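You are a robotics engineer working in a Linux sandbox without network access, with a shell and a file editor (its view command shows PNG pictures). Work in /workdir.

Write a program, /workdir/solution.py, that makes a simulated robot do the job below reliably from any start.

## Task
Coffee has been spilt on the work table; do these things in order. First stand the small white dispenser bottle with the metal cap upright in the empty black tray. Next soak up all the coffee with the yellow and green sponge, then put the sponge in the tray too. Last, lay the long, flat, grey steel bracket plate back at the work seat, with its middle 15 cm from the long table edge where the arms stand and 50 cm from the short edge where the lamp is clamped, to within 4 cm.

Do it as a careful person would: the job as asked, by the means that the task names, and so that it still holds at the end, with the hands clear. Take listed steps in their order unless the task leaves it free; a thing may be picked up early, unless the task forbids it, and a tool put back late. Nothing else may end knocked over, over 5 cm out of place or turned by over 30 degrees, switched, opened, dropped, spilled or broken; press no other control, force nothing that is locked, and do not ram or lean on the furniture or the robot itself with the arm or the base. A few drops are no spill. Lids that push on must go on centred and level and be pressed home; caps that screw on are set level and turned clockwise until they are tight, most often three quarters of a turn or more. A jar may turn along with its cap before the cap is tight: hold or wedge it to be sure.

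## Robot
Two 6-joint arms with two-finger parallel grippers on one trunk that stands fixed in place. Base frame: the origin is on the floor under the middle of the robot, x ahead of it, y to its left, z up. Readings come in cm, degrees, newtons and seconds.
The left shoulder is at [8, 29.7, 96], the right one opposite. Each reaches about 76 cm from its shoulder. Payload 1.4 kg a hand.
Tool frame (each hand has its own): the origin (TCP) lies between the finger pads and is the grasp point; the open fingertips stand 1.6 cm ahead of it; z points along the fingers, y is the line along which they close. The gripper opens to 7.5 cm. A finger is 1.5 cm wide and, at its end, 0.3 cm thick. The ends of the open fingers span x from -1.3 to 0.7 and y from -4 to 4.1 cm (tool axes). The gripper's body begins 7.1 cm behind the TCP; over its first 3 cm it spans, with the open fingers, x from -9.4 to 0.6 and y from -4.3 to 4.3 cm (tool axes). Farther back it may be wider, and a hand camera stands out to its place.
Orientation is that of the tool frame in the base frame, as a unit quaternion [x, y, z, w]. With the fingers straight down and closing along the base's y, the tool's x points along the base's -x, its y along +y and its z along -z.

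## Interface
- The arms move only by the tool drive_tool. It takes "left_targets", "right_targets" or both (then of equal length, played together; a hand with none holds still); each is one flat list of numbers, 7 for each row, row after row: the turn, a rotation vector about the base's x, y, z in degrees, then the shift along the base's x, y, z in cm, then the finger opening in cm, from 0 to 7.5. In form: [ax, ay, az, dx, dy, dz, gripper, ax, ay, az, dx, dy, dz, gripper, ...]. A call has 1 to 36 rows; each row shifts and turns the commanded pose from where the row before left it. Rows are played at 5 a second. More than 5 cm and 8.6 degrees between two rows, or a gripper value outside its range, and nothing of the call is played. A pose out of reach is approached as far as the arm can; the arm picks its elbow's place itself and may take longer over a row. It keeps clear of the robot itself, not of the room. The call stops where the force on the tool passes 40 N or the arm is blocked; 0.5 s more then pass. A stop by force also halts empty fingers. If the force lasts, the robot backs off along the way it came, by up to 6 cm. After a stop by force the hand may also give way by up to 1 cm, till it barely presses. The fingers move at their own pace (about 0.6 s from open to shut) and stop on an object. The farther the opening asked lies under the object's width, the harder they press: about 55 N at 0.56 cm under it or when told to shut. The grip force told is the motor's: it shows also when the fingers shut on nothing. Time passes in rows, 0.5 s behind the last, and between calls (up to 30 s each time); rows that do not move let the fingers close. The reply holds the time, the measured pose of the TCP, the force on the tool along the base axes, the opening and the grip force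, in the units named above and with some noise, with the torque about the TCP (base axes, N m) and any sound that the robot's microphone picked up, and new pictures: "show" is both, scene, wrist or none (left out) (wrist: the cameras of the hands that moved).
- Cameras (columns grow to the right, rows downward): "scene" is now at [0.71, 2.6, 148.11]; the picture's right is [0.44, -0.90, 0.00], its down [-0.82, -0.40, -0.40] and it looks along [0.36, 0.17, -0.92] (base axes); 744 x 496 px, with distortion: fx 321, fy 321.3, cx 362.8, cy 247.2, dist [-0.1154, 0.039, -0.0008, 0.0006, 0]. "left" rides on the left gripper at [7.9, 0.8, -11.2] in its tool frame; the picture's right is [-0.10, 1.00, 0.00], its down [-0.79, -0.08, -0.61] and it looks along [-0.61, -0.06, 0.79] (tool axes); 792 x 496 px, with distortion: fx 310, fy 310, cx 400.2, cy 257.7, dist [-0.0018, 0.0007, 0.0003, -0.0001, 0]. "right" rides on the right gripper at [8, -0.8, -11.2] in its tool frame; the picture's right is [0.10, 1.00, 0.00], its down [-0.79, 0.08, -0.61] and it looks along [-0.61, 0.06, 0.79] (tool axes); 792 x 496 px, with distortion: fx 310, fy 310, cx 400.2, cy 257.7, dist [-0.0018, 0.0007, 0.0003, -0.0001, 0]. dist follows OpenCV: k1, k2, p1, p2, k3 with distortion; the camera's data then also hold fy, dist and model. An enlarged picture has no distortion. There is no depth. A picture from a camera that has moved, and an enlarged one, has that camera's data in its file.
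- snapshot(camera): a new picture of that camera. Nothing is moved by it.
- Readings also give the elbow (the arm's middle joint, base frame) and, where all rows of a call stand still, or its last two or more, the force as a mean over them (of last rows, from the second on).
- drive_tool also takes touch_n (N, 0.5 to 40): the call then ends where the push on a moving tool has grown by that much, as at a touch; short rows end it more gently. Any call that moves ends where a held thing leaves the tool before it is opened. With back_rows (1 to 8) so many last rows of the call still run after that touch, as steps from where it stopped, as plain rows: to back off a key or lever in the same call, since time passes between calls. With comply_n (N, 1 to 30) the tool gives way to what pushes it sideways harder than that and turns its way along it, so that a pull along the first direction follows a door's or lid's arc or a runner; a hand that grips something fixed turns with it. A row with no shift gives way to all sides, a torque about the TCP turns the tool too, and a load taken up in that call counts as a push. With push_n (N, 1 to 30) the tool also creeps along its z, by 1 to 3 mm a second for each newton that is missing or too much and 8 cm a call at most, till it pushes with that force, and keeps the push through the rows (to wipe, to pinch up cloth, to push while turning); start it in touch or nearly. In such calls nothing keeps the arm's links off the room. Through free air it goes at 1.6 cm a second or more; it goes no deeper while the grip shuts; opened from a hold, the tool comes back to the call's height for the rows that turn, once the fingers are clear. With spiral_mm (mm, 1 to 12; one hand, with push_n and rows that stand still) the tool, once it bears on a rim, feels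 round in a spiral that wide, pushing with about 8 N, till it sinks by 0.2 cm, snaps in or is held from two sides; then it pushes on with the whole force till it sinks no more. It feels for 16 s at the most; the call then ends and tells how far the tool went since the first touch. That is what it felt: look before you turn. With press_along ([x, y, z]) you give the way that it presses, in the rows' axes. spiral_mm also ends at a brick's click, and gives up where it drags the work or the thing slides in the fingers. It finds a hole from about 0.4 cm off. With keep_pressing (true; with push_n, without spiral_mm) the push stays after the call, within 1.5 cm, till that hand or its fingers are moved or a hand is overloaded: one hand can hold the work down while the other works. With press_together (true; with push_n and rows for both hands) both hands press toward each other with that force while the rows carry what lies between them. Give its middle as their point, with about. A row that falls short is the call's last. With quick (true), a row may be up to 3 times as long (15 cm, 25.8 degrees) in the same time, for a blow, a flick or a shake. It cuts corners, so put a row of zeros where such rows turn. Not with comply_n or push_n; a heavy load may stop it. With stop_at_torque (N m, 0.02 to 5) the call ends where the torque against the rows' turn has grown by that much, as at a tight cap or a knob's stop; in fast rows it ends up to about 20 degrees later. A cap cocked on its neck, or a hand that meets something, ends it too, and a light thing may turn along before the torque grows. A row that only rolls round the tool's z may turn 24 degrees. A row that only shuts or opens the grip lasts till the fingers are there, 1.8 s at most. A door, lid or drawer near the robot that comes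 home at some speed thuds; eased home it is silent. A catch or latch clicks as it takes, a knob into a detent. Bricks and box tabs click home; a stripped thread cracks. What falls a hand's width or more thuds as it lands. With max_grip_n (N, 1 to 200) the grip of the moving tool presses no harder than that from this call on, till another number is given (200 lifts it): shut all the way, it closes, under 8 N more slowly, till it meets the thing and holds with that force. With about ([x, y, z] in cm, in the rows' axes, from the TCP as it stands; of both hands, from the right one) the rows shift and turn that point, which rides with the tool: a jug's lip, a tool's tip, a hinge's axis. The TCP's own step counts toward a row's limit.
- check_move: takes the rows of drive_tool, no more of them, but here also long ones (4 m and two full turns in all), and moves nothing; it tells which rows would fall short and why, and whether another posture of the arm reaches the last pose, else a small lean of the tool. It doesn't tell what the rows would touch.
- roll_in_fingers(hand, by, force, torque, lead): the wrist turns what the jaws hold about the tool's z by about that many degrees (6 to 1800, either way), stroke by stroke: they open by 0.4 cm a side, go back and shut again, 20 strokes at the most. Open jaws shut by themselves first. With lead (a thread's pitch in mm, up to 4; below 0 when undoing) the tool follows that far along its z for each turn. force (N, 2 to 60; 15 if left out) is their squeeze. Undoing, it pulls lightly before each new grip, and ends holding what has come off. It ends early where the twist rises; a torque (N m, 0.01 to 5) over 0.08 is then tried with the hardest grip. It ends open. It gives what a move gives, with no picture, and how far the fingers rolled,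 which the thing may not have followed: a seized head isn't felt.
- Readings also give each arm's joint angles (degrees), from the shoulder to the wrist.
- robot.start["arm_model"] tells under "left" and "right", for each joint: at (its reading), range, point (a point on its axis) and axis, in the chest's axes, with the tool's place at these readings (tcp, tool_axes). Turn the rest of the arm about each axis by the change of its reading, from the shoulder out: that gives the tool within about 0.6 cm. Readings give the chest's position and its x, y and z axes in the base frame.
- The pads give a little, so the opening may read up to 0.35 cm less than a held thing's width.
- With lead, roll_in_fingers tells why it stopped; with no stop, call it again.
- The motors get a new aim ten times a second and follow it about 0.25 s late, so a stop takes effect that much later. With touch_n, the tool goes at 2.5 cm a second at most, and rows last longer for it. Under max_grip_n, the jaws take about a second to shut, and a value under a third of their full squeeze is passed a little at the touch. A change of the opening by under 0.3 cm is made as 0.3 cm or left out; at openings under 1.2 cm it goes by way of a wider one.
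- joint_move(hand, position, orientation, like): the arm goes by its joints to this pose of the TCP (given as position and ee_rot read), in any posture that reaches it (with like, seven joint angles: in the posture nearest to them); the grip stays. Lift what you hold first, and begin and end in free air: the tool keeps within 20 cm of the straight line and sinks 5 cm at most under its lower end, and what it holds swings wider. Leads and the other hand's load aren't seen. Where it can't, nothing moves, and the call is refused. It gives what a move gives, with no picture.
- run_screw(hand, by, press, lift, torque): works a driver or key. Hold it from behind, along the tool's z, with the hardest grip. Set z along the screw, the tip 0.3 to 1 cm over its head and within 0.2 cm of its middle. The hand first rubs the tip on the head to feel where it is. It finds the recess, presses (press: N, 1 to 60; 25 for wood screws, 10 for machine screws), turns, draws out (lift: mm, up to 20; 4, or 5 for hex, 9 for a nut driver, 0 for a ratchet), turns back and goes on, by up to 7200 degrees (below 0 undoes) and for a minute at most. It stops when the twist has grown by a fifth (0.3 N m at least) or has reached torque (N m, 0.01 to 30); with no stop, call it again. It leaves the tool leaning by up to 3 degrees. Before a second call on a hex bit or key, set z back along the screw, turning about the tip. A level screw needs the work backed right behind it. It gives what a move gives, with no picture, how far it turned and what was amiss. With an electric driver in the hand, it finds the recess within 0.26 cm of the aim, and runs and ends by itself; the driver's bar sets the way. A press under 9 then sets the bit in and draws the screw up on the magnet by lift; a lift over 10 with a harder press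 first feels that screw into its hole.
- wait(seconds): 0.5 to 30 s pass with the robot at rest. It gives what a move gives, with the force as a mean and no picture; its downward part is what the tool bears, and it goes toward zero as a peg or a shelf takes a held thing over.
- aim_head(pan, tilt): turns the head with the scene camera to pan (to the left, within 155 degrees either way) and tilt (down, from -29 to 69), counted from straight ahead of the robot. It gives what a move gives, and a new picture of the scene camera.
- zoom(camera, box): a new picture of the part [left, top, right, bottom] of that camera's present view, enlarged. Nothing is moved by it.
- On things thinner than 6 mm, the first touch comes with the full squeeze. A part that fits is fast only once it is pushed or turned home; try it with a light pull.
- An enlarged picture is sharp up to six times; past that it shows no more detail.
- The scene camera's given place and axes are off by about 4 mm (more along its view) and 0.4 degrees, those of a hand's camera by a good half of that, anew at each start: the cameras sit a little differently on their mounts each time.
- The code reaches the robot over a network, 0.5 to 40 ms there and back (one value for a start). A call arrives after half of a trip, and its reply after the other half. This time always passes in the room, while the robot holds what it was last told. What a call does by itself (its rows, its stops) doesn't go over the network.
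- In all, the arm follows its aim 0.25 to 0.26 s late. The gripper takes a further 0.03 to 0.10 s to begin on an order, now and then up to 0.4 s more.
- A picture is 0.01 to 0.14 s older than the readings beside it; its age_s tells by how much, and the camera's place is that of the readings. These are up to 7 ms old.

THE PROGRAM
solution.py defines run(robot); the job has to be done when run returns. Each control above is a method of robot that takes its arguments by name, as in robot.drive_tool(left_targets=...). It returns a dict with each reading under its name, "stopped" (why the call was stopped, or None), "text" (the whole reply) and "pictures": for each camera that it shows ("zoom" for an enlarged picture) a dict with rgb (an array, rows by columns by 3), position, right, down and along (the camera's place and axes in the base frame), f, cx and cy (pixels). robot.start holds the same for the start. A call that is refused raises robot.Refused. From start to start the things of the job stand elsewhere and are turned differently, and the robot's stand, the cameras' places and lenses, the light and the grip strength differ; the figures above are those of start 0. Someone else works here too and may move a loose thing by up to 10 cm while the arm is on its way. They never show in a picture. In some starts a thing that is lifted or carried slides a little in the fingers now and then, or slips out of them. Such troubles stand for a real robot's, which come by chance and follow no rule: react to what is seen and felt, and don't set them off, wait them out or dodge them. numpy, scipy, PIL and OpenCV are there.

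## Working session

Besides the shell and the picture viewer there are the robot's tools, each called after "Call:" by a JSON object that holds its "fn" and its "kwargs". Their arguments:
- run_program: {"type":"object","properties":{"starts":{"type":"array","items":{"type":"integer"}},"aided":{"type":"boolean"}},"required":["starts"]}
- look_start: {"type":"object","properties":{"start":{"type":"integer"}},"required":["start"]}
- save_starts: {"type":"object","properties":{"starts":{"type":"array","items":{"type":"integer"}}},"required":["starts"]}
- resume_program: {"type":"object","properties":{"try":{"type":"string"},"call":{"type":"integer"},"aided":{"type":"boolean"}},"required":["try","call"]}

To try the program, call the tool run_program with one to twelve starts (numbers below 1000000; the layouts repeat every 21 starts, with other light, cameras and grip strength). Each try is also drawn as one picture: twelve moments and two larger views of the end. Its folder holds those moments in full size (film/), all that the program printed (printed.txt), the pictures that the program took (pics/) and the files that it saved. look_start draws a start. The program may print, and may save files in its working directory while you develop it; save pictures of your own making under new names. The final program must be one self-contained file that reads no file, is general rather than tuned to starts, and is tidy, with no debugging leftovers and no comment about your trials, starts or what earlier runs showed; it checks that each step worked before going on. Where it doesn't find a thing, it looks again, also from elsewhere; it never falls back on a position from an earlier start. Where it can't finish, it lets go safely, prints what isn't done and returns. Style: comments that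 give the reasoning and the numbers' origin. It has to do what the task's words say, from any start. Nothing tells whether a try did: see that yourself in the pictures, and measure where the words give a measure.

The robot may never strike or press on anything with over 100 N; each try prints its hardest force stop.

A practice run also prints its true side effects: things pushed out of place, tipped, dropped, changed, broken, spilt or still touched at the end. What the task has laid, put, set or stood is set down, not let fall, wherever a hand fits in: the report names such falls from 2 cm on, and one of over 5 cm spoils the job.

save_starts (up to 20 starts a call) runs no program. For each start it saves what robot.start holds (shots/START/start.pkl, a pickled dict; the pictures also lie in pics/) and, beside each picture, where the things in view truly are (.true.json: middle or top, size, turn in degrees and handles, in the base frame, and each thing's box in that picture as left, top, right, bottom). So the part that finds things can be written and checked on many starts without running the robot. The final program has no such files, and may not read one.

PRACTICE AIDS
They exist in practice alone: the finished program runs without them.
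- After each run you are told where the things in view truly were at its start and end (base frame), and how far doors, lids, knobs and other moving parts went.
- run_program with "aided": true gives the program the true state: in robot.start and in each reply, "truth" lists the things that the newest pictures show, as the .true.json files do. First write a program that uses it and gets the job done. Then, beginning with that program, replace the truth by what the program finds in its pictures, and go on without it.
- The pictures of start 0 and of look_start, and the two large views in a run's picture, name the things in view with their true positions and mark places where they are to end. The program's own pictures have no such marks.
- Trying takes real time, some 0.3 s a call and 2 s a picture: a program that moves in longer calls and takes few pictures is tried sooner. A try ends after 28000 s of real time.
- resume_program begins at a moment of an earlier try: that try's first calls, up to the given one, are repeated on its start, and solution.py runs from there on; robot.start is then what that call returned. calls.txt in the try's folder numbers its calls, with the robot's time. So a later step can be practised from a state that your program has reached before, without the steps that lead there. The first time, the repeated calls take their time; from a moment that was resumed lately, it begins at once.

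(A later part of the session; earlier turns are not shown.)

```bash
cd /workdir; sed -n 820,1170p solution.py
```

```text
        """Pushes the command on until sag and friction let the tool arrive."""
        goal = self.goal
        for _ in range(6):
            if length(self.pose, goal) < within or self.force[2] > 8:          # or it bears on something
                break
            self.goal = self.pose
            self.move(goal, pace=0.7)

    def lower(self):
        """Goes straight down by small steps until the hand bears on something with about 5 N.

        The joints' friction alone reads 3.5 N at most, though it may hold the hand through 2 cm of
        command. Returns by how much the command has gone on since the hand slowed.
        """
        aim, pressed = self.goal, 0.0
        for _ in range(30):
            height = self.pose[2, 3]
            self.goal = shift(z=aim[2, 3] - height) @ self.pose          # undoes any drift to the side
            aim = shift(z=-0.4) @ aim
            try:
                self.move(aim, within=8)
            except Blocked:
                return 0.0
            sunk = height - self.pose[2, 3]
            pressed = pressed + 0.4 - sunk if sunk < 0.25 else 0.0
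            if pressed > 3.5 or pressed and self.force[2] > 5:
                break
        return pressed

    def fingers(self, opening, force=200):
        """Opens or shuts. A stop leaves the hand slack, so it may go on; the readings show the outcome."""
        self.opening = opening
        for _ in range(3):
            with contextlib.suppress(Blocked):
                if self.play([np.zeros(6)] * 3, max_grip_n=force):
                    return


# ------------------------------------------------------------------------------------ planning

LIFT = 4.2          # things are carried this high: 2 cm over the tray's rim, with little way to fall
HOVER = 9.0         # a grip begins and ends this far back along the fingers
BERTH = 1.2         # more room for the sliding sponge, since it would drag along what it brushes

# For each thing: the opening before the grip, the opening asked in the grip, its force, and the
# openings between which it is well held (the bottle's cap, 5.1 wide, lies outside them).
# The sponge is held by a fixed squeeze of 2.5 cm (about 9 N); shut on, it would pop out.
Hold = collections.namedtuple("Hold", "wide narrow force least most")
HOLD = {"bottle": Hold(OPEN, 0.0, 35, 5.25, 6.3),
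        "sponge": Hold(OPEN, 4.0, 200, 3.5, 4.7),
        "bracket": Hold(6.2, 0.0, 50, 3.2, 4.4)}


def grips(name, pose=np.eye(4)):
    """The tool's poses in the thing's frame that grip it at such a pose, each with a cost.

    Tilt is for reach; it ends where the hand's camera would meet the table.
    """
    if lying(pose):          # the bottle: the more nearly from its cap's side, the easier it is stood up
        for tilt, yaw, skew, roll in grid(range(40, 136, 5), range(0, 360, 90), (0, -10, 10), (0, 180)):
            place = turn(z=yaw) @ shift(-0.7, 0, 5 if tilt < 90 else 4)
            yield place @ pointing(skew, tilt) @ turn(z=roll), tilt / 12 + abs(skew) / 12
    elif name == "bottle":          # by the body's flat sides, above its centre of mass
        for tilt, yaw, skew in grid(range(0, 61, 5), range(0, 360, 90), (0, -10, 10)):
            cost = abs(tilt - 15) / 30 + abs(skew) / 12
            yield shift(z=max(5, tilt / 10)) @ pointing(yaw + skew, tilt), cost
    else:          # across the width; the tips just over the table, or on it for the thin plate
        heights = [0.0] if name == "bracket" else [0.7] if upright(pose) else [0.7, 1.6]          # over a rim
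        for height, tilt, yaw in grid(heights, (0, 10, 20, 30, 35, 40, 45), (0, 180)):
            tip = apply(pointing(0, tilt), [0.7, 0, FINGERTIP])          # the fingers' lowest corner
            place = shift(0 if height else -tip[0], 0, height - tip[2])
            yield turn(z=yaw) @ place @ pointing(0, tilt), tilt / 25 + 3 * (height > 1)


def lifted(pose):
    return shift(z=LIFT) @ pose


def worth(gap):
    """The merit of so much room. The first centimetre counts most, as that is what the arms are off by."""
    return 2 * np.log(np.clip(gap, 0.01, 3.5))


def under_sponge(poses, spots):
    """How far each spot lies inside the rim of the sponge's sole, at each pose.

    The sole's corners are rounded by 1 cm, and the fingers' squeeze narrows it to about 5 cm.
    """
    out = abs((spots - poses[:, None, :3, 3]) @ poses[:, :3, :2]) - np.divide([SPONGE[0], 5], 2) + 1
    return 1 - np.linalg.norm(np.maximum(out, 0), axis=-1) - np.minimum(out.max(-1), 0)


class Table:
    """What is known of the table and the things on it, and the plans that follow from it."""

    def __init__(self):
        self.near = self.right = None          # x of the edge by the arms, y of the edge by the lamp
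        self.things = {}                       # the last seen pose of each thing
        self.spill = self.wet = None           # the points that the coffee covered, and still covers
        self.caution = 0.0                     # how much wider than known things are taken to be on a way
        self.misses = []                       # the tool's poses of grips that did not come off

    @property
    def seat(self):
        return standing(self.near + SEAT[0], self.right + SEAT[1], 0)

    def in_place(self, name):
        if name == "bracket":          # of the 4 cm allowed, 1.5 are left for the camera's error
            return apart(self.things[name], self.seat) < 2.5
        # What stands level within the tray's outline is on its floor; 0.5 cm are left for the camera.
        points = apply(inverse(self.things["tray"]) @ self.things[name], skin(SIZES[name]))[:, :2]
        return upright(self.things[name]) and (abs(points) < np.divide(TRAY[:2], 2) + 0.5).all()

    def obstacles(self, but=None):
        boxes = [(pose, SIZES[name]) for name, pose in self.things.items() if name not in (but, "tray")]
        if "lamp" in self.things:
            boxes.append((self.things["lamp"], (2 * POLE_RADIUS, 2 * POLE_RADIUS, 60)))
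        if "tray" in self.things:
            tray, (long, wide, high) = self.things["tray"], TRAY
            for side in (-0.5, 0.5):
                boxes += [(tray @ shift(x=side * (long - TRAY_WALL)), (TRAY_WALL, wide, high)),
                          (tray @ shift(y=side * (wide - TRAY_WALL)), (long, TRAY_WALL, high))]
        return boxes

    def room(self, hand, poses, name=None, grip=None, pad=0.0):
        """The arm's room at these poses with the thing in this grip, if other things were so much wider.

        An empty hand keeps 3 cm over the table, where small tools lie about.
        """
        boxes = [(pose, np.add(size, [2 * pad, 2 * pad, 0])) for pose, size in self.obstacles(name)]
        if name:
            return room(hand, poses, SIZES[name][1], boxes, apply(inverse(grip), skin(SIZES[name])))
        return room(hand, poses, OPEN, [*boxes, (standing(60, 40, 0), (100, 200, 3.0))])

    def ease(self, hand, name, poses):
        """How well the open hand can come to these grips and leave them; minus infinity if it cannot."""
        ways = [poses, lifted(poses), poses @ shift(z=-HOVER / 2), poses @ shift(z=-HOVER)]
        slack = np.min([posture(hand, way)[0] for way in ways], axis=0)
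        reached, has = slack > 0.4, np.zeros(len(poses))
        if reached.any():
            has[reached] = np.min([room(hand, way[reached], HOLD[name].wide, self.obstacles(name))
                                   for way in ways], axis=0)
        return np.where(has > 0.4, worth(has) + np.log(np.clip(slack, 0.01, 8)), -np.inf)

    def way(self, hand, start, goal, name=None, grip=None):
        """The poses of a free way, or None. A load rises only where there is no other way."""
        if name:
            choices = [[stepped(pose, [0, 0, yaw, x, y, z]) for pose in line(start, goal, 4)
                        for x, y, yaw in grid([-8, -4, 0, 5], [-6, 0, 6], [-40, 0, 40])] for z in (0, 4)]
        else:
            choices = [[shift(*by) @ pose for pose in line(start, goal, 5)
                        for by in grid([-14, -7, 0, 7], [-7, 0, 7], [0, 7])]
                       + [outstretched(hand, heading, 21) for heading in range(-60, 61, 15)]]
        ways = (route(start, goal, vias, functools.partial(self.room, hand, name=name, grip=grip, pad=pad))
                for pad in sorted({self.caution, 0.0}, reverse=True) for vias in choices)
        return next(filter(None, ways), None)

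    def places(self, name, poses, merits):
        """Of these places, those where the thing fits, with its room there added to their merit."""
        points = np.array([apply(pose, skin(SIZES[name])) for pose in poses])
        gaps = gaps_to([STAND, *self.obstacles(name)], points).min(1)
        return [(pose, merit + worth(gap)) for pose, merit, gap in zip(poses, merits, gaps) if gap > 0.7]

    def sponge_places(self):
        floor = self.things["tray"] @ shift(z=TRAY_FLOOR)
        spots = grid(np.arange(-6, 6.1, 1), [-2.5, 0, 2.5], range(0, 360, 15))
        return self.places("sponge", [floor @ standing(*spot, 0) for spot in spots], np.zeros(len(spots)))

    def bottle_places(self):
        """The places at the tray's ends, each the better the more easily the sponge can go beside it."""
        places = []
        for x, y in grid([-6, 6], [-2.5, 0, 2.5]):
            spot = self.things["tray"] @ shift(x, y, TRAY_FLOOR)
            later = copy.copy(self)
            later.things = {**self.things, "bottle": spot}
            poses, merits = map(np.array, zip(*later.sponge_places()))
            outlook = max((merits + later.ease(hand, "sponge", poses @ grip)).max() - cost
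                          for hand in BASES for grip, cost in list(grips("sponge"))[::2])
            poses = [spot @ turn(z=yaw) for yaw in range(0, 360, 15)]
            places += self.places("bottle", poses, [max(outlook, -40)] * len(poses))
        return places

    def bracket_places(self):
        spots = grid([-1.2, 0, 1.2], [-1.2, 0, 1.2], range(0, 360, 10))
        return self.places("bracket", [self.seat @ standing(*spot, 0) for spot in spots],
                           -np.hypot(spots[:, 0], spots[:, 1]))

    def stops(self, name, aim):
        """Free places on the bare strip along the near edge; the nearer to the aim, the better."""
        poses = [standing(self.near + x, self.right + y, yaw)
                 for x, y, yaw in grid([12, 18, 24], range(20, 69, 6), range(0, 360, 30))]
        if name == "bottle":          # it is moved while the coffee is still there
            poses = [pose for pose in poses if np.linalg.norm(self.spill - pose[:3, 3], axis=1).min() > 7]
        merits, thing = [-20 - apart(pose, aim) / 10 for pose in poses], self.things[name]
        if lying(thing):          # it may first have to be laid where a hand gets at it from the cap's side
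            laid = np.array(poses) @ shift(*-apply(thing, [0, 0, BOTTLE[2] / 2])[:2], -TABLE) @ thing
            outlook = np.max([self.ease(hand, name, laid @ grip) for hand in BASES
                              for grip, cost in grips(name, thing) if cost < 4], axis=0)
            poses, merits = [*poses, *laid], [*merits, *(2 * outlook - 50)]
        return self.places(name, poses, merits)

    def destinations(self, name):
        """The places where the thing is to go. Far less wanted: stops on the way, to change the grip."""
        if name == "bracket":
            return self.bracket_places() + self.stops(name, self.seat)
        places = self.bottle_places() if name == "bottle" else self.sponge_places()
        return places + self.stops(name, self.things["tray"])

    def ranked(self, hand, name, start, grip, places):
        """The best few of the places that the hand reaches from start with this grip, with their merits."""
        if not places:
            return []
        poses, merits = map(np.array, zip(*places))
        merits = merits + self.ease(hand, name, poses @ grip)
        # The farther the thing has to be turned, the harder it is to find a way for it.
        merits -= Rotation.from_matrix((poses @ grip)[:, :3, :3] @ start[:3, :3].T).magnitude() / 2
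        return [(merits[k], poses[k]) for k in np.argsort(-merits)[:4] if merits[k] > -np.inf]

    def takes(self, name):
        """The merits, hands and grips that can take the thing and bring it to its place, the best first."""
        thing, places, plans = self.things[name], self.destinations(name), []
        options, costs = map(np.array, zip(*grips(name, thing)))
        for hand in BASES:
            merits = 1.5 * self.ease(hand, name, thing @ options) - costs
            for miss in self.misses:          # rather try another way than the same again
                merits -= [max(2 - length(miss, pose) / 4, 0) for pose in thing @ options]
            plans += [(merits[k] + more, hand, options[k], place)
                      for k in np.argsort(-merits)[:20] if merits[k] > -np.inf
                      for more, place in self.ranked(hand, name, thing @ options[k], options[k], places)[:1]]
        for merit, hand, grip, place in sorted(plans, key=lambda plan: -plan[0])[:12]:
            if (self.way(hand, PARKED[hand], thing @ grip @ shift(z=-HOVER))
                    and self.way(hand, lifted(thing @ grip), lifted(place @ grip), name, grip)):
                yield merit, hand, grip

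    def lanes_at(self, hand, grip, yaw):
        """The tool's way that sweeps the sponge, so turned, over the coffee; and the share that it covers.

        A spot counts in full from 1.5 cm inside the sponge's rim, since that much the hand may be off.
        """
        spots = self.wet
        frame = standing(*spots.mean(0)[:2], yaw)
        across, along, _ = apply(inverse(frame), spots).T
        # The sponge goes broadside on and 2.2 cm past the rim; lanes overlap by 4 cm at least.
        half = max(np.ptp(across) / 2 - SPONGE[0] / 2 + 2.2, 0)
        middles = across.min() + np.ptp(across) / 2 + np.linspace(-half, half, int(np.ceil(half / 2.75)) + 1)
        way = []
        for number, middle in enumerate(middles):
            ends = along[abs(across - middle) < SPONGE[0] / 2]
            for stop in np.linspace(ends.min() - 1, ends.max() + 1, 9)[::(-1) ** number] if len(ends) else ():
                # Where the tray or the bracket is near, the lane swerves round it.
                sides = middle + np.array(sorted(np.arange(-3, 3.1, 0.5), key=abs))
                poses = [frame @ shift(side, stop) @ grip for side in sides]
                free = self.room(hand, poses, "sponge", grip, BERTH) > 1
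                way += [poses[free.argmax()]] if free.any() else []
        if not way:
            return way, 0.0
        return way, np.clip(under_sponge(way @ inverse(grip), spots).max(0) / 1.5, 0, 1).mean()

    def lanes(self, hand, grip):
        """The best of these ways, and its share: one that covers all, is short and leaves room."""
        best = (-np.inf, None, 0.0)
        for yaw in range(0, 360, 15):
            way, share = self.lanes_at(hand, grip, yaw)
            links = np.array([pose for a, b in zip(way, way[1:]) for pose in line(a, b, 4)])
            rooms = self.room(hand, links, "sponge", grip, BERTH) if len(links) else np.zeros(1)
            if rooms.min() > 0.3:
                slack = min(posture(hand, links)[0].min(), 20)
                merit = 100 * share + worth(rooms).mean() + slack / 10 - len(way) / 9
                best = max(best, (merit, way, share), key=lambda plan: plan[0])
        return best[1:]

    def wiping_takes(self):
        """The takes of the sponge, ranked also by the coffee they get at: 2 % are worth a change of grip."""
        return iter(sorted(self.takes("sponge"), key=lambda take: -take[0] - 1000 * self.lanes(*take[1:])[1]))

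    def dab(self, hand, grip, spots, pad, yaw):
        """A short stroke that ends with the sponge on the spots, coming head-on to whatever is near them."""
        steps = np.arange(-4.5, 4.6, 0.5)
        ends = np.array([standing(*(spots.mean(0)[:2] + [x, y]), yaw + by)
                         for x, y, by in grid(steps, steps, range(-90, 91, 15))])
        inside = under_sponge(ends, spots).min(1)
        has = self.room(hand, ends @ grip, "sponge", grip, pad)
        merits = np.minimum(np.minimum(inside, has), 2.2) + 0.02 * (inside + np.minimum(has, 3))
        if has.max() < 0.3:
            return None
        end = ends[np.where(has < 0.3, -np.inf, merits).argmax()] @ grip
        strokes = [line(shift(5 * np.cos(way), 5 * np.sin(way)) @ end, end, 4)
                   for way in np.radians(range(0, 360, 20))]
        return list(max(strokes, key=lambda poses: worth(self.room(hand, poses, "sponge", grip, pad)).sum()))


# ------------------------------------------------------------------------------------- the job

BEND, PRESS = 3.3, 7.0          # while wiping: the wrist's bend in degrees (3 N of drag), and the most force
TRIES = 8                       # for each step


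class Job:
    def __init__(self, robot):
        self.robot, self.table = robot, Table()
        self.arms = {hand: Arm(robot, hand) for hand in BASES}
        self.head = self.scene = None          # the head's angles, and the scene camera's data there
        self.area = None                       # the part of the table that is searched
        # The arm that holds something, what it holds, and the tool's pose in that thing's frame.
        self.arm = self.held = self.grip = None
        self.skew = None                       # how that thing seemed tilted and raised when it stood level
        self.bias = None                       # what the hand's readings add to the scene camera's places
        self.sweeps = 0                        # how often all of the spill has been wiped over
        self.track = []                        # the poses that the sponge has truly had on the table
        self.regripped = False                 # whether the sponge has been taken anew for what was left

    # ----------------------------------------------------------------------------- moving about

    def travel(self, arm, goal):
        laden = arm is self.arm
        way = self.table.way(arm.hand, arm.goal, goal, *((self.held, self.grip) if laden else ()))
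        if way is None:
            raise Upset("the %s hand has no free way" % arm.hand)
        try:
            arm.glide(*way) if laden else arm.move(*way, pace=3.0)
        except Blocked:
            self.table.caution += 1.0
            raise

    def park(self):
        for hand, pose in PARKED.items():
            if length(self.arms[hand].goal, pose) > 0.1:
                self.travel(self.arms[hand], pose)

    # ---------------------------------------------------------------------------------- looking

    def turn_head(self, pan=8, tilt=58):
        """The scene camera's view; by default all of the work area lies in it."""
        if self.head != (pan, tilt):
            self.head, self.scene = (pan, tilt), self.robot.aim_head(pan=pan, tilt=tilt)["pictures"]["scene"]
        return View(self.robot, "scene", self.scene, self.area)

    def table_edge(self, heads, area, axis, contrast):
        for head in heads:
            place = straight_edge(TopView(self.turn_head(*head).pic, area, 0.25), axis, contrast)
            if place is not None:
                return place
        raise Failed("an edge of the table is not to be seen")

    def measure_table(self):
        """Finds the two edges that the work seat is measured from."""
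        right, left = self.arms["right"], self.arms["left"]
        # The lamp's place is not known yet. Drawn in along itself first, the arm swings inside it.
        x, y, _ = right.pose[:3, 3] - BASES["right"]
        right.move(outstretched("right", np.degrees(np.arctan2(y, x)), 21), pace=3)
        # The stand may hide the near edge. It shows to the stand's left once the upper arm leans forward.
```

```bash
cd /workdir; sed -n 1170,1600p solution.py
```

```text
        # The stand may hide the near edge. It shows to the stand's left once the upper arm leans forward.
        left.move(shift(z=95 - left.goal[2, 3]) @ left.goal, outstretched("left", 0, 52, 25), pace=3)
        # Only the first stretch counts, as the edge curves in farther on. The floor there is dark.
        self.table.near = self.table_edge([(70, 60), (50, 62), (85, 55)], (5, 32, 50, 68), 0, 0.8)
        self.park()
        # The rounded rim lies in shade, which makes the bright top seem to end 0.5 cm early.
        self.table.right = self.table_edge([(8, 58), (-15, 58), (-30, 50)], (26, 90, -50, -12), 1, 0.35) - 0.5
        self.area = (self.table.near - 2, 78, self.table.right, 52)          # as far as the arms reach

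    def viewpoints(self):
        """The scene camera in three directions, then each hand's camera from over the table."""
        for head in ((8, 58), (-12, 52), (25, 52)):
            yield self.turn_head(*head)
        for hand, heading in (("left", -15), ("right", 35)):
            arm = self.arms[hand]
            self.travel(arm, outstretched(hand, heading, 42, 45, 112))
            yield View(self.robot, hand, arm.camera(), self.area)
            self.park()

    def survey(self, needed, others=("tray", "bottle", "sponge", "bracket")):
        """Finds the needed things anew, and the others as far as they are to be seen."""
        self.park()
        missing = list(dict.fromkeys([*needed, *others]))
        for view in self.viewpoints():
            for name in missing[:]:
                found = view.find(name, self.table.things.get(name))
                if found is None:
                    continue
                missing.remove(name)
                if name == "puddle":
                    self.table.spill = self.table.wet = found
                else:
                    self.table.things[name] = resting(name, found)
            if not missing:
                return self.park()
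        if set(needed) & set(missing):
            raise Failed("not to be found: " + ", ".join(missing))

    def sight(self, arm, name, guess, reach, turns=(-4, 0, 4)):
        """The thing's pose as the hand's camera sees it, in the frame of the readings, or None."""
        view = View(self.robot, arm.hand, arm.camera(), None)
        pic = view.close_up(name, guess, reach + 0.5, apply(arm.pose, grid([-1, 1], [-5, 5], [FINGERTIP])))
        # The camera sits some millimetres off on its mount; the open fingertips show by how much.
        offset = fingertip_offset(pic, arm.pose, arm.width) if arm is not self.arm else None
        if offset is not None:
            arm.offsets.append(offset)
        pic["position"] = pic["position"] - np.median(arm.offsets or 0) * arm.pose[:3, 1]
        # Little of the outline shows from close by, but within 1 cm there is little to match by chance.
        hidden = behind_gripper(pic, arm.pose, arm.width)
        pose = view.confirm(name, pic, guess, turns, reach, hidden, 0.12 if reach <= 1 else 0.0)
        if pose is None or apart(pose, guess) > reach + 2 or length(pose, guess) > 7:
            return None
        return pose

    def tray_stayed(self):
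        """Looks past the laden arm whether the tray is still where it was; notes where it is."""
        view, before = self.turn_head(), self.table.things["tray"]
        pic = view.close_up("tray", before, 11)
        hidden = behind_arm(pic, self.arm.hand, self.arm.pose)
        for turns, reach in (((0,), 1), (range(-30, 31, 3), 11)):
            pose = view.confirm("tray", pic, before, turns, reach, hidden)
            if pose is not None:
                if length(pose, before) < 1:
                    return True
                self.table.things["tray"] = resting("tray", pose)
                return False
        raise Upset("the tray is no longer to be seen")

    # ---------------------------------------------------------------------------------- handling

    def close_in(self, arm, name, grip):
        """Brings the open fingers round the thing, checking its place at each step. Returns its pose."""
        def go(pose, back, reach=1.0):
            """The thing's pose as seen from so far back, and how far it lies off the fingers' middle."""
            arm.move(pose @ grip @ shift(z=-back), pace=1.0)
            arm.settle(0.2 if back <= clear else 0.5)
            pose = self.sight(arm, name, pose, reach)
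            if pose is None:
                raise Upset("the %s is no longer where it was" % name)
            return pose, abs(apply(inverse(arm.pose), (pose @ grip)[:3, 3])[1])

        play = (arm.opening - SIZES[name][1]) / 2
        clear = next((back for back in np.arange(0, HOVER, 0.1) if gaps_to(
            [(np.eye(4), SIZES[name])], apply(grip, [[0.7, 0, FINGERTIP - back]]))[0] > 0.8), HOVER)
        pose, _ = go(self.table.things[name], HOVER, 2.5)
        if clear < 5:
            pose, _ = go(pose, clear + 3)
        for _ in range(6):          # centre the fingers while their tips are still clear of it
            pose, off = go(pose, clear)
            if off < play / 4:
                break
        if name != "bracket":
            pose, off = go(pose, clear - 1.4)
            if off > play:
                raise Upset("a fingertip would land on the " + name)
            pose, _ = go(pose, 0.0)
            if apart(arm.pose, pose @ grip) > 1.8:          # the pads would be on its rounded corners
                raise Upset("the fingers do not get round the " + name)
        return pose

    def take(self, name, takes):
        """Grips the thing in the first of these ways and lifts it."""
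        _, hand, grip = next(takes, (None, None, None))
        if hand is None:
            raise Failed("no hand has room to take the " + name)
        arm, hold = self.arms[hand], HOLD[name]
        arm.opening = hold.wide
        self.table.misses.append(self.table.things[name] @ grip)          # until it has come off
        self.travel(arm, self.table.things[name] @ grip @ shift(z=-HOVER))
        pose = self.close_in(arm, name, grip)
        if name == "bracket":          # both fingertips have to bear on the table
            arm.lower()
        arm.fingers(hold.narrow, hold.force)
        arm.hold = hold
        to_thing = inverse(resting(name, pose, upright(self.table.things[name])))
        self.arm, self.held, self.skew, self.grip = arm, name, to_thing @ pose, to_thing @ arm.pose
        # Most of the gap between hand and scene camera is alike all over the table, unless it was moved.
        gap = (pose - self.table.things[name])[:2, 3]
        self.bias = 0.7 * gap * (np.linalg.norm(gap) < 2)
        if not arm.holds():
            raise Upset("the %s is not in the fingers" % name)
        self.table.misses.pop()
        self.lift()

    def lift(self):
        """Brings what is held to the height at which it is carried."""
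        thing = self.arm.goal @ inverse(self.grip)
        self.arm.move(lifted(resting(self.held, thing) @ self.grip), pace=0.7)
        self.arm.settle(0.5)

    def note_slide(self):
        """Sees how a rigid thing now sits in the fingers, since it may have slid."""
        arm = self.arm
        expected = arm.pose @ inverse(self.grip) @ self.skew
        for drop in {"bottle": (0, 3), "bracket": (0,), "sponge": ()}[self.held]:
            pose = self.sight(arm, self.held, shift(z=-drop) @ expected, 2.5, (0,))
            if pose is not None:
                self.grip = self.skew @ inverse(pose) @ arm.pose
                if pose[2, 3] < expected[2, 3] - 0.5:
                    self.lift()
                return

    def carry(self, places):
        """Carries what is held to the best of these places, and holds it over that."""
        arm, name = self.arm, self.held
        self.note_slide()
        for _, place in self.table.ranked(arm.hand, name, arm.goal, self.grip, places):
            if self.table.way(arm.hand, arm.goal, lifted(place @ self.grip), name, self.grip):
                self.travel(arm, lifted(place @ self.grip))
                return place
        raise Upset("there is no way to a place for the " + name)

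    def set_down(self, place):
        arm = self.arm
        self.note_slide()
        arm.move(shift(*self.bias, LIFT) @ place @ self.grip, pace=0.7)
        arm.settle(0.5)
        self.let_go()

    def put(self):
        """Takes what is held to where it belongs."""
        for _ in range(3):
            place = self.carry(self.table.destinations(self.held))
            if self.held == "bracket" or self.tray_stayed():
                return self.set_down(place)
        raise Upset("the tray does not stay in its place")

    def let_go(self):
        """Lowers the hand until what it may hold is borne, opens it and backs away."""
        arm, wide = self.arm, HOLD[self.held].wide
        arm.hold = None
        if arm.width > 0.1:          # empty fingers stay shut, lest they knock over what they have lost
            if arm.squeeze > 1.5:
                pressed = arm.lower()
                arm.move(shift(z=pressed) @ arm.goal, within=8)          # else the freed hand would jump down
            arm.fingers(wide)
        self.table.things[self.held] = resting(self.held, arm.pose @ inverse(self.grip))
        self.arm = self.held = self.grip = None
        arm.move(arm.pose @ shift(z=-HOVER), pace=1.0)
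        arm.opening = wide

    def recover(self):
        """After an upset: sets down what is still held at a free place, and takes the hands clear."""
        if self.held:
            hold = self.arm.hold = HOLD[self.held]
            self.arm.fingers(hold.narrow, hold.force)          # lets the fingers come to rest
            if self.arm.holds():
                self.grip = shift(z=1.5) @ self.grip          # it may hang lower than it did
                self.lift()
                self.set_down(self.carry(self.table.stops(self.held, self.arm.pose)))
            else:
                self.let_go()
        for arm in self.arms.values():
            for _ in range(3):
                if self.table.room(arm.hand, [arm.pose])[0] < 1:
                    arm.move(arm.pose @ shift(z=-3), pace=1.0)

    # ----------------------------------------------------------------------------------- wiping

    def rub(self, way, times):
        """Wipes along the way and back so many times, and lifts the sponge again."""
        arm, depth = self.arm, 0.2
        self.travel(arm, lifted(way[0]))
        way = [shift(*self.bias) @ pose for pose in way]
        for leg in [way, way[::-1]] * times:
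            # The dragged sponge trails the hand; set down afresh, it gets right to the way's end.
            arm.move(shift(z=1.5) @ leg[0], pace=0.7)
            arm.settle(0.3)
            for pose in itertools.chain(leg[:1], *(stages(a, b, 2.2) for a, b in zip(leg, leg[1:]))):
                arm.move(shift(z=-depth) @ pose, pace=0.8, within=7)
                self.track.append(shift(*-self.bias) @ arm.pose @ inverse(self.grip))
                # The sponge drags as hard as it is pressed. Pressed hard, it would trail its way by
                # many centimetres, so the depth is held where the wrist's bend and the force are small.
                bend = np.linalg.norm(difference(pose, arm.pose)[:2])
                too_deep = max(0.15 * (bend - BEND), 0.08 * (arm.force[2] - PRESS))
                depth = np.clip(depth - np.clip(too_deep, -0.12, 0.5), -1.0, 1.5)
        self.lift()

    def dab(self, spots, pad):
        """Rubs each group of these spots with short strokes."""
        while len(spots):
            near = np.linalg.norm(spots - spots[0], axis=1) < 4
            yaw = yaw_of(self.arm.goal @ inverse(self.grip))
            way = self.table.dab(self.arm.hand, self.grip, spots[near], pad, yaw)
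            if way:
                self.rub(way, 2)
            spots = spots[~near]

    def leftovers(self):
        """Holds the sponge aside and returns the points where coffee is still to be seen."""
        view, spill = self.turn_head(), self.table.spill
        cols, rows = np.int32(project(view.pic, spill)).T
        self.carry([(pose, merit) for pose, merit in self.table.stops("sponge", self.table.seat)
                    if not behind_arm(view.pic, self.arm.hand, lifted(pose @ self.grip))[rows, cols].any()
                    and np.linalg.norm(spill - pose[:3, 3], axis=1).min() > 8])
        spots = view.drops(spill)
        # What lies on a thing is no coffee: the bracket has a tan label.
        spots = spots[gaps_to(self.table.obstacles("sponge"), spots) > 0.3]
        return spots

    # ------------------------------------------------------------------------------------ steps

    def get_bearings(self):
        """Finds what stays where it is: the table's edges, the lamp and the coffee."""
        self.measure_table()
        self.survey(["lamp", "puddle"], ())
        return True

    def bring(self, name):
        """One go at bringing a thing to its place; says whether it already is there."""
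        if self.held != name:
            self.survey([name, "tray"])
            if self.table.in_place(name):
                return True
            self.take(name, self.table.takes(name))
        self.put()
        return False

    def wipe(self):
        """One go at soaking up the coffee; says whether it is gone."""
        self.survey(["sponge", "tray"])
        self.take("sponge", self.table.wiping_takes())
        while self.sweeps < 2:          # the first leaves a film that is too pale to see
            way, _ = self.table.lanes(self.arm.hand, self.grip)
            if way is None:
                raise Upset("there is no room to wipe")
            self.rub(way, 1)
            self.sweeps += 1
        # Such a film also stays where only the sponge's rim has come, so those spots are dabbed unseen.
        passes = (under_sponge(np.array(self.track), self.table.wet) > 0.7).sum(0)
        self.dab(self.table.wet[passes < 2], 0.0)
        for pad in (0.0, -0.3, -0.7, -1.0):          # ever closer to what the lanes swerved round
            spots = self.leftovers()
            if not len(spots):
                return True
            self.dab(spots, pad)
        spots = self.leftovers()
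        area = len(spots) * DROP_CELL ** 2
        # Another grip may get at what is left. After that, a mere drop shall not hold up the rest.
        if area > (1.5 if self.regripped else 0):
            self.table.wet, self.regripped = spots, True
            raise Upset("some coffee is left")
        if area:
            print("Not done: a drop of %.1f square cm is out of the sponge's reach." % area)
        return True

    def check(self):
        """One go at righting whatever has left its place since; says whether all is in place."""
        self.survey(["tray", *HOLD])
        wrong = [name for name in HOLD if not self.table.in_place(name)]
        if wrong:
            self.bring(wrong[0])
        return not wrong

    def repeat(self, step):
        """Does a step until it finds itself done."""
        upset = False
        for _ in range(TRIES):
            try:
                if upset:
                    self.recover()
                    upset = False
                if step():
                    return
            except Upset as reason:
                print("Beginning the step again:", reason)
                upset = True
        raise Failed("it went wrong too often")

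    def give_up(self):
        """Sets down what is held, if need be right where it is, and takes the hands clear."""
        for action in (self.recover, lambda: self.held and self.let_go(), self.park):
            try:
                action()
            except (Upset, self.robot.Refused) as reason:
                print("While letting go:", reason)


def run(robot):
    job = Job(robot)
    steps = {"finding the work seat, the lamp and the coffee": job.get_bearings,
             "standing the bottle in the tray": lambda: job.bring("bottle"),
             "soaking up the coffee": job.wipe,
             "putting the sponge in the tray": lambda: job.bring("sponge"),
             "laying the bracket at the work seat": lambda: job.bring("bracket"),
             "checking that all has stayed in place": job.check}
    for number, step in enumerate(steps.values()):
        try:
            job.repeat(step)
        except (Failed, robot.Refused) as reason:
            job.give_up()
            print("Stopped: %s. Not done: %s." % (reason, "; ".join(list(steps)[number:])))
            return
    print("The job is done.")
```

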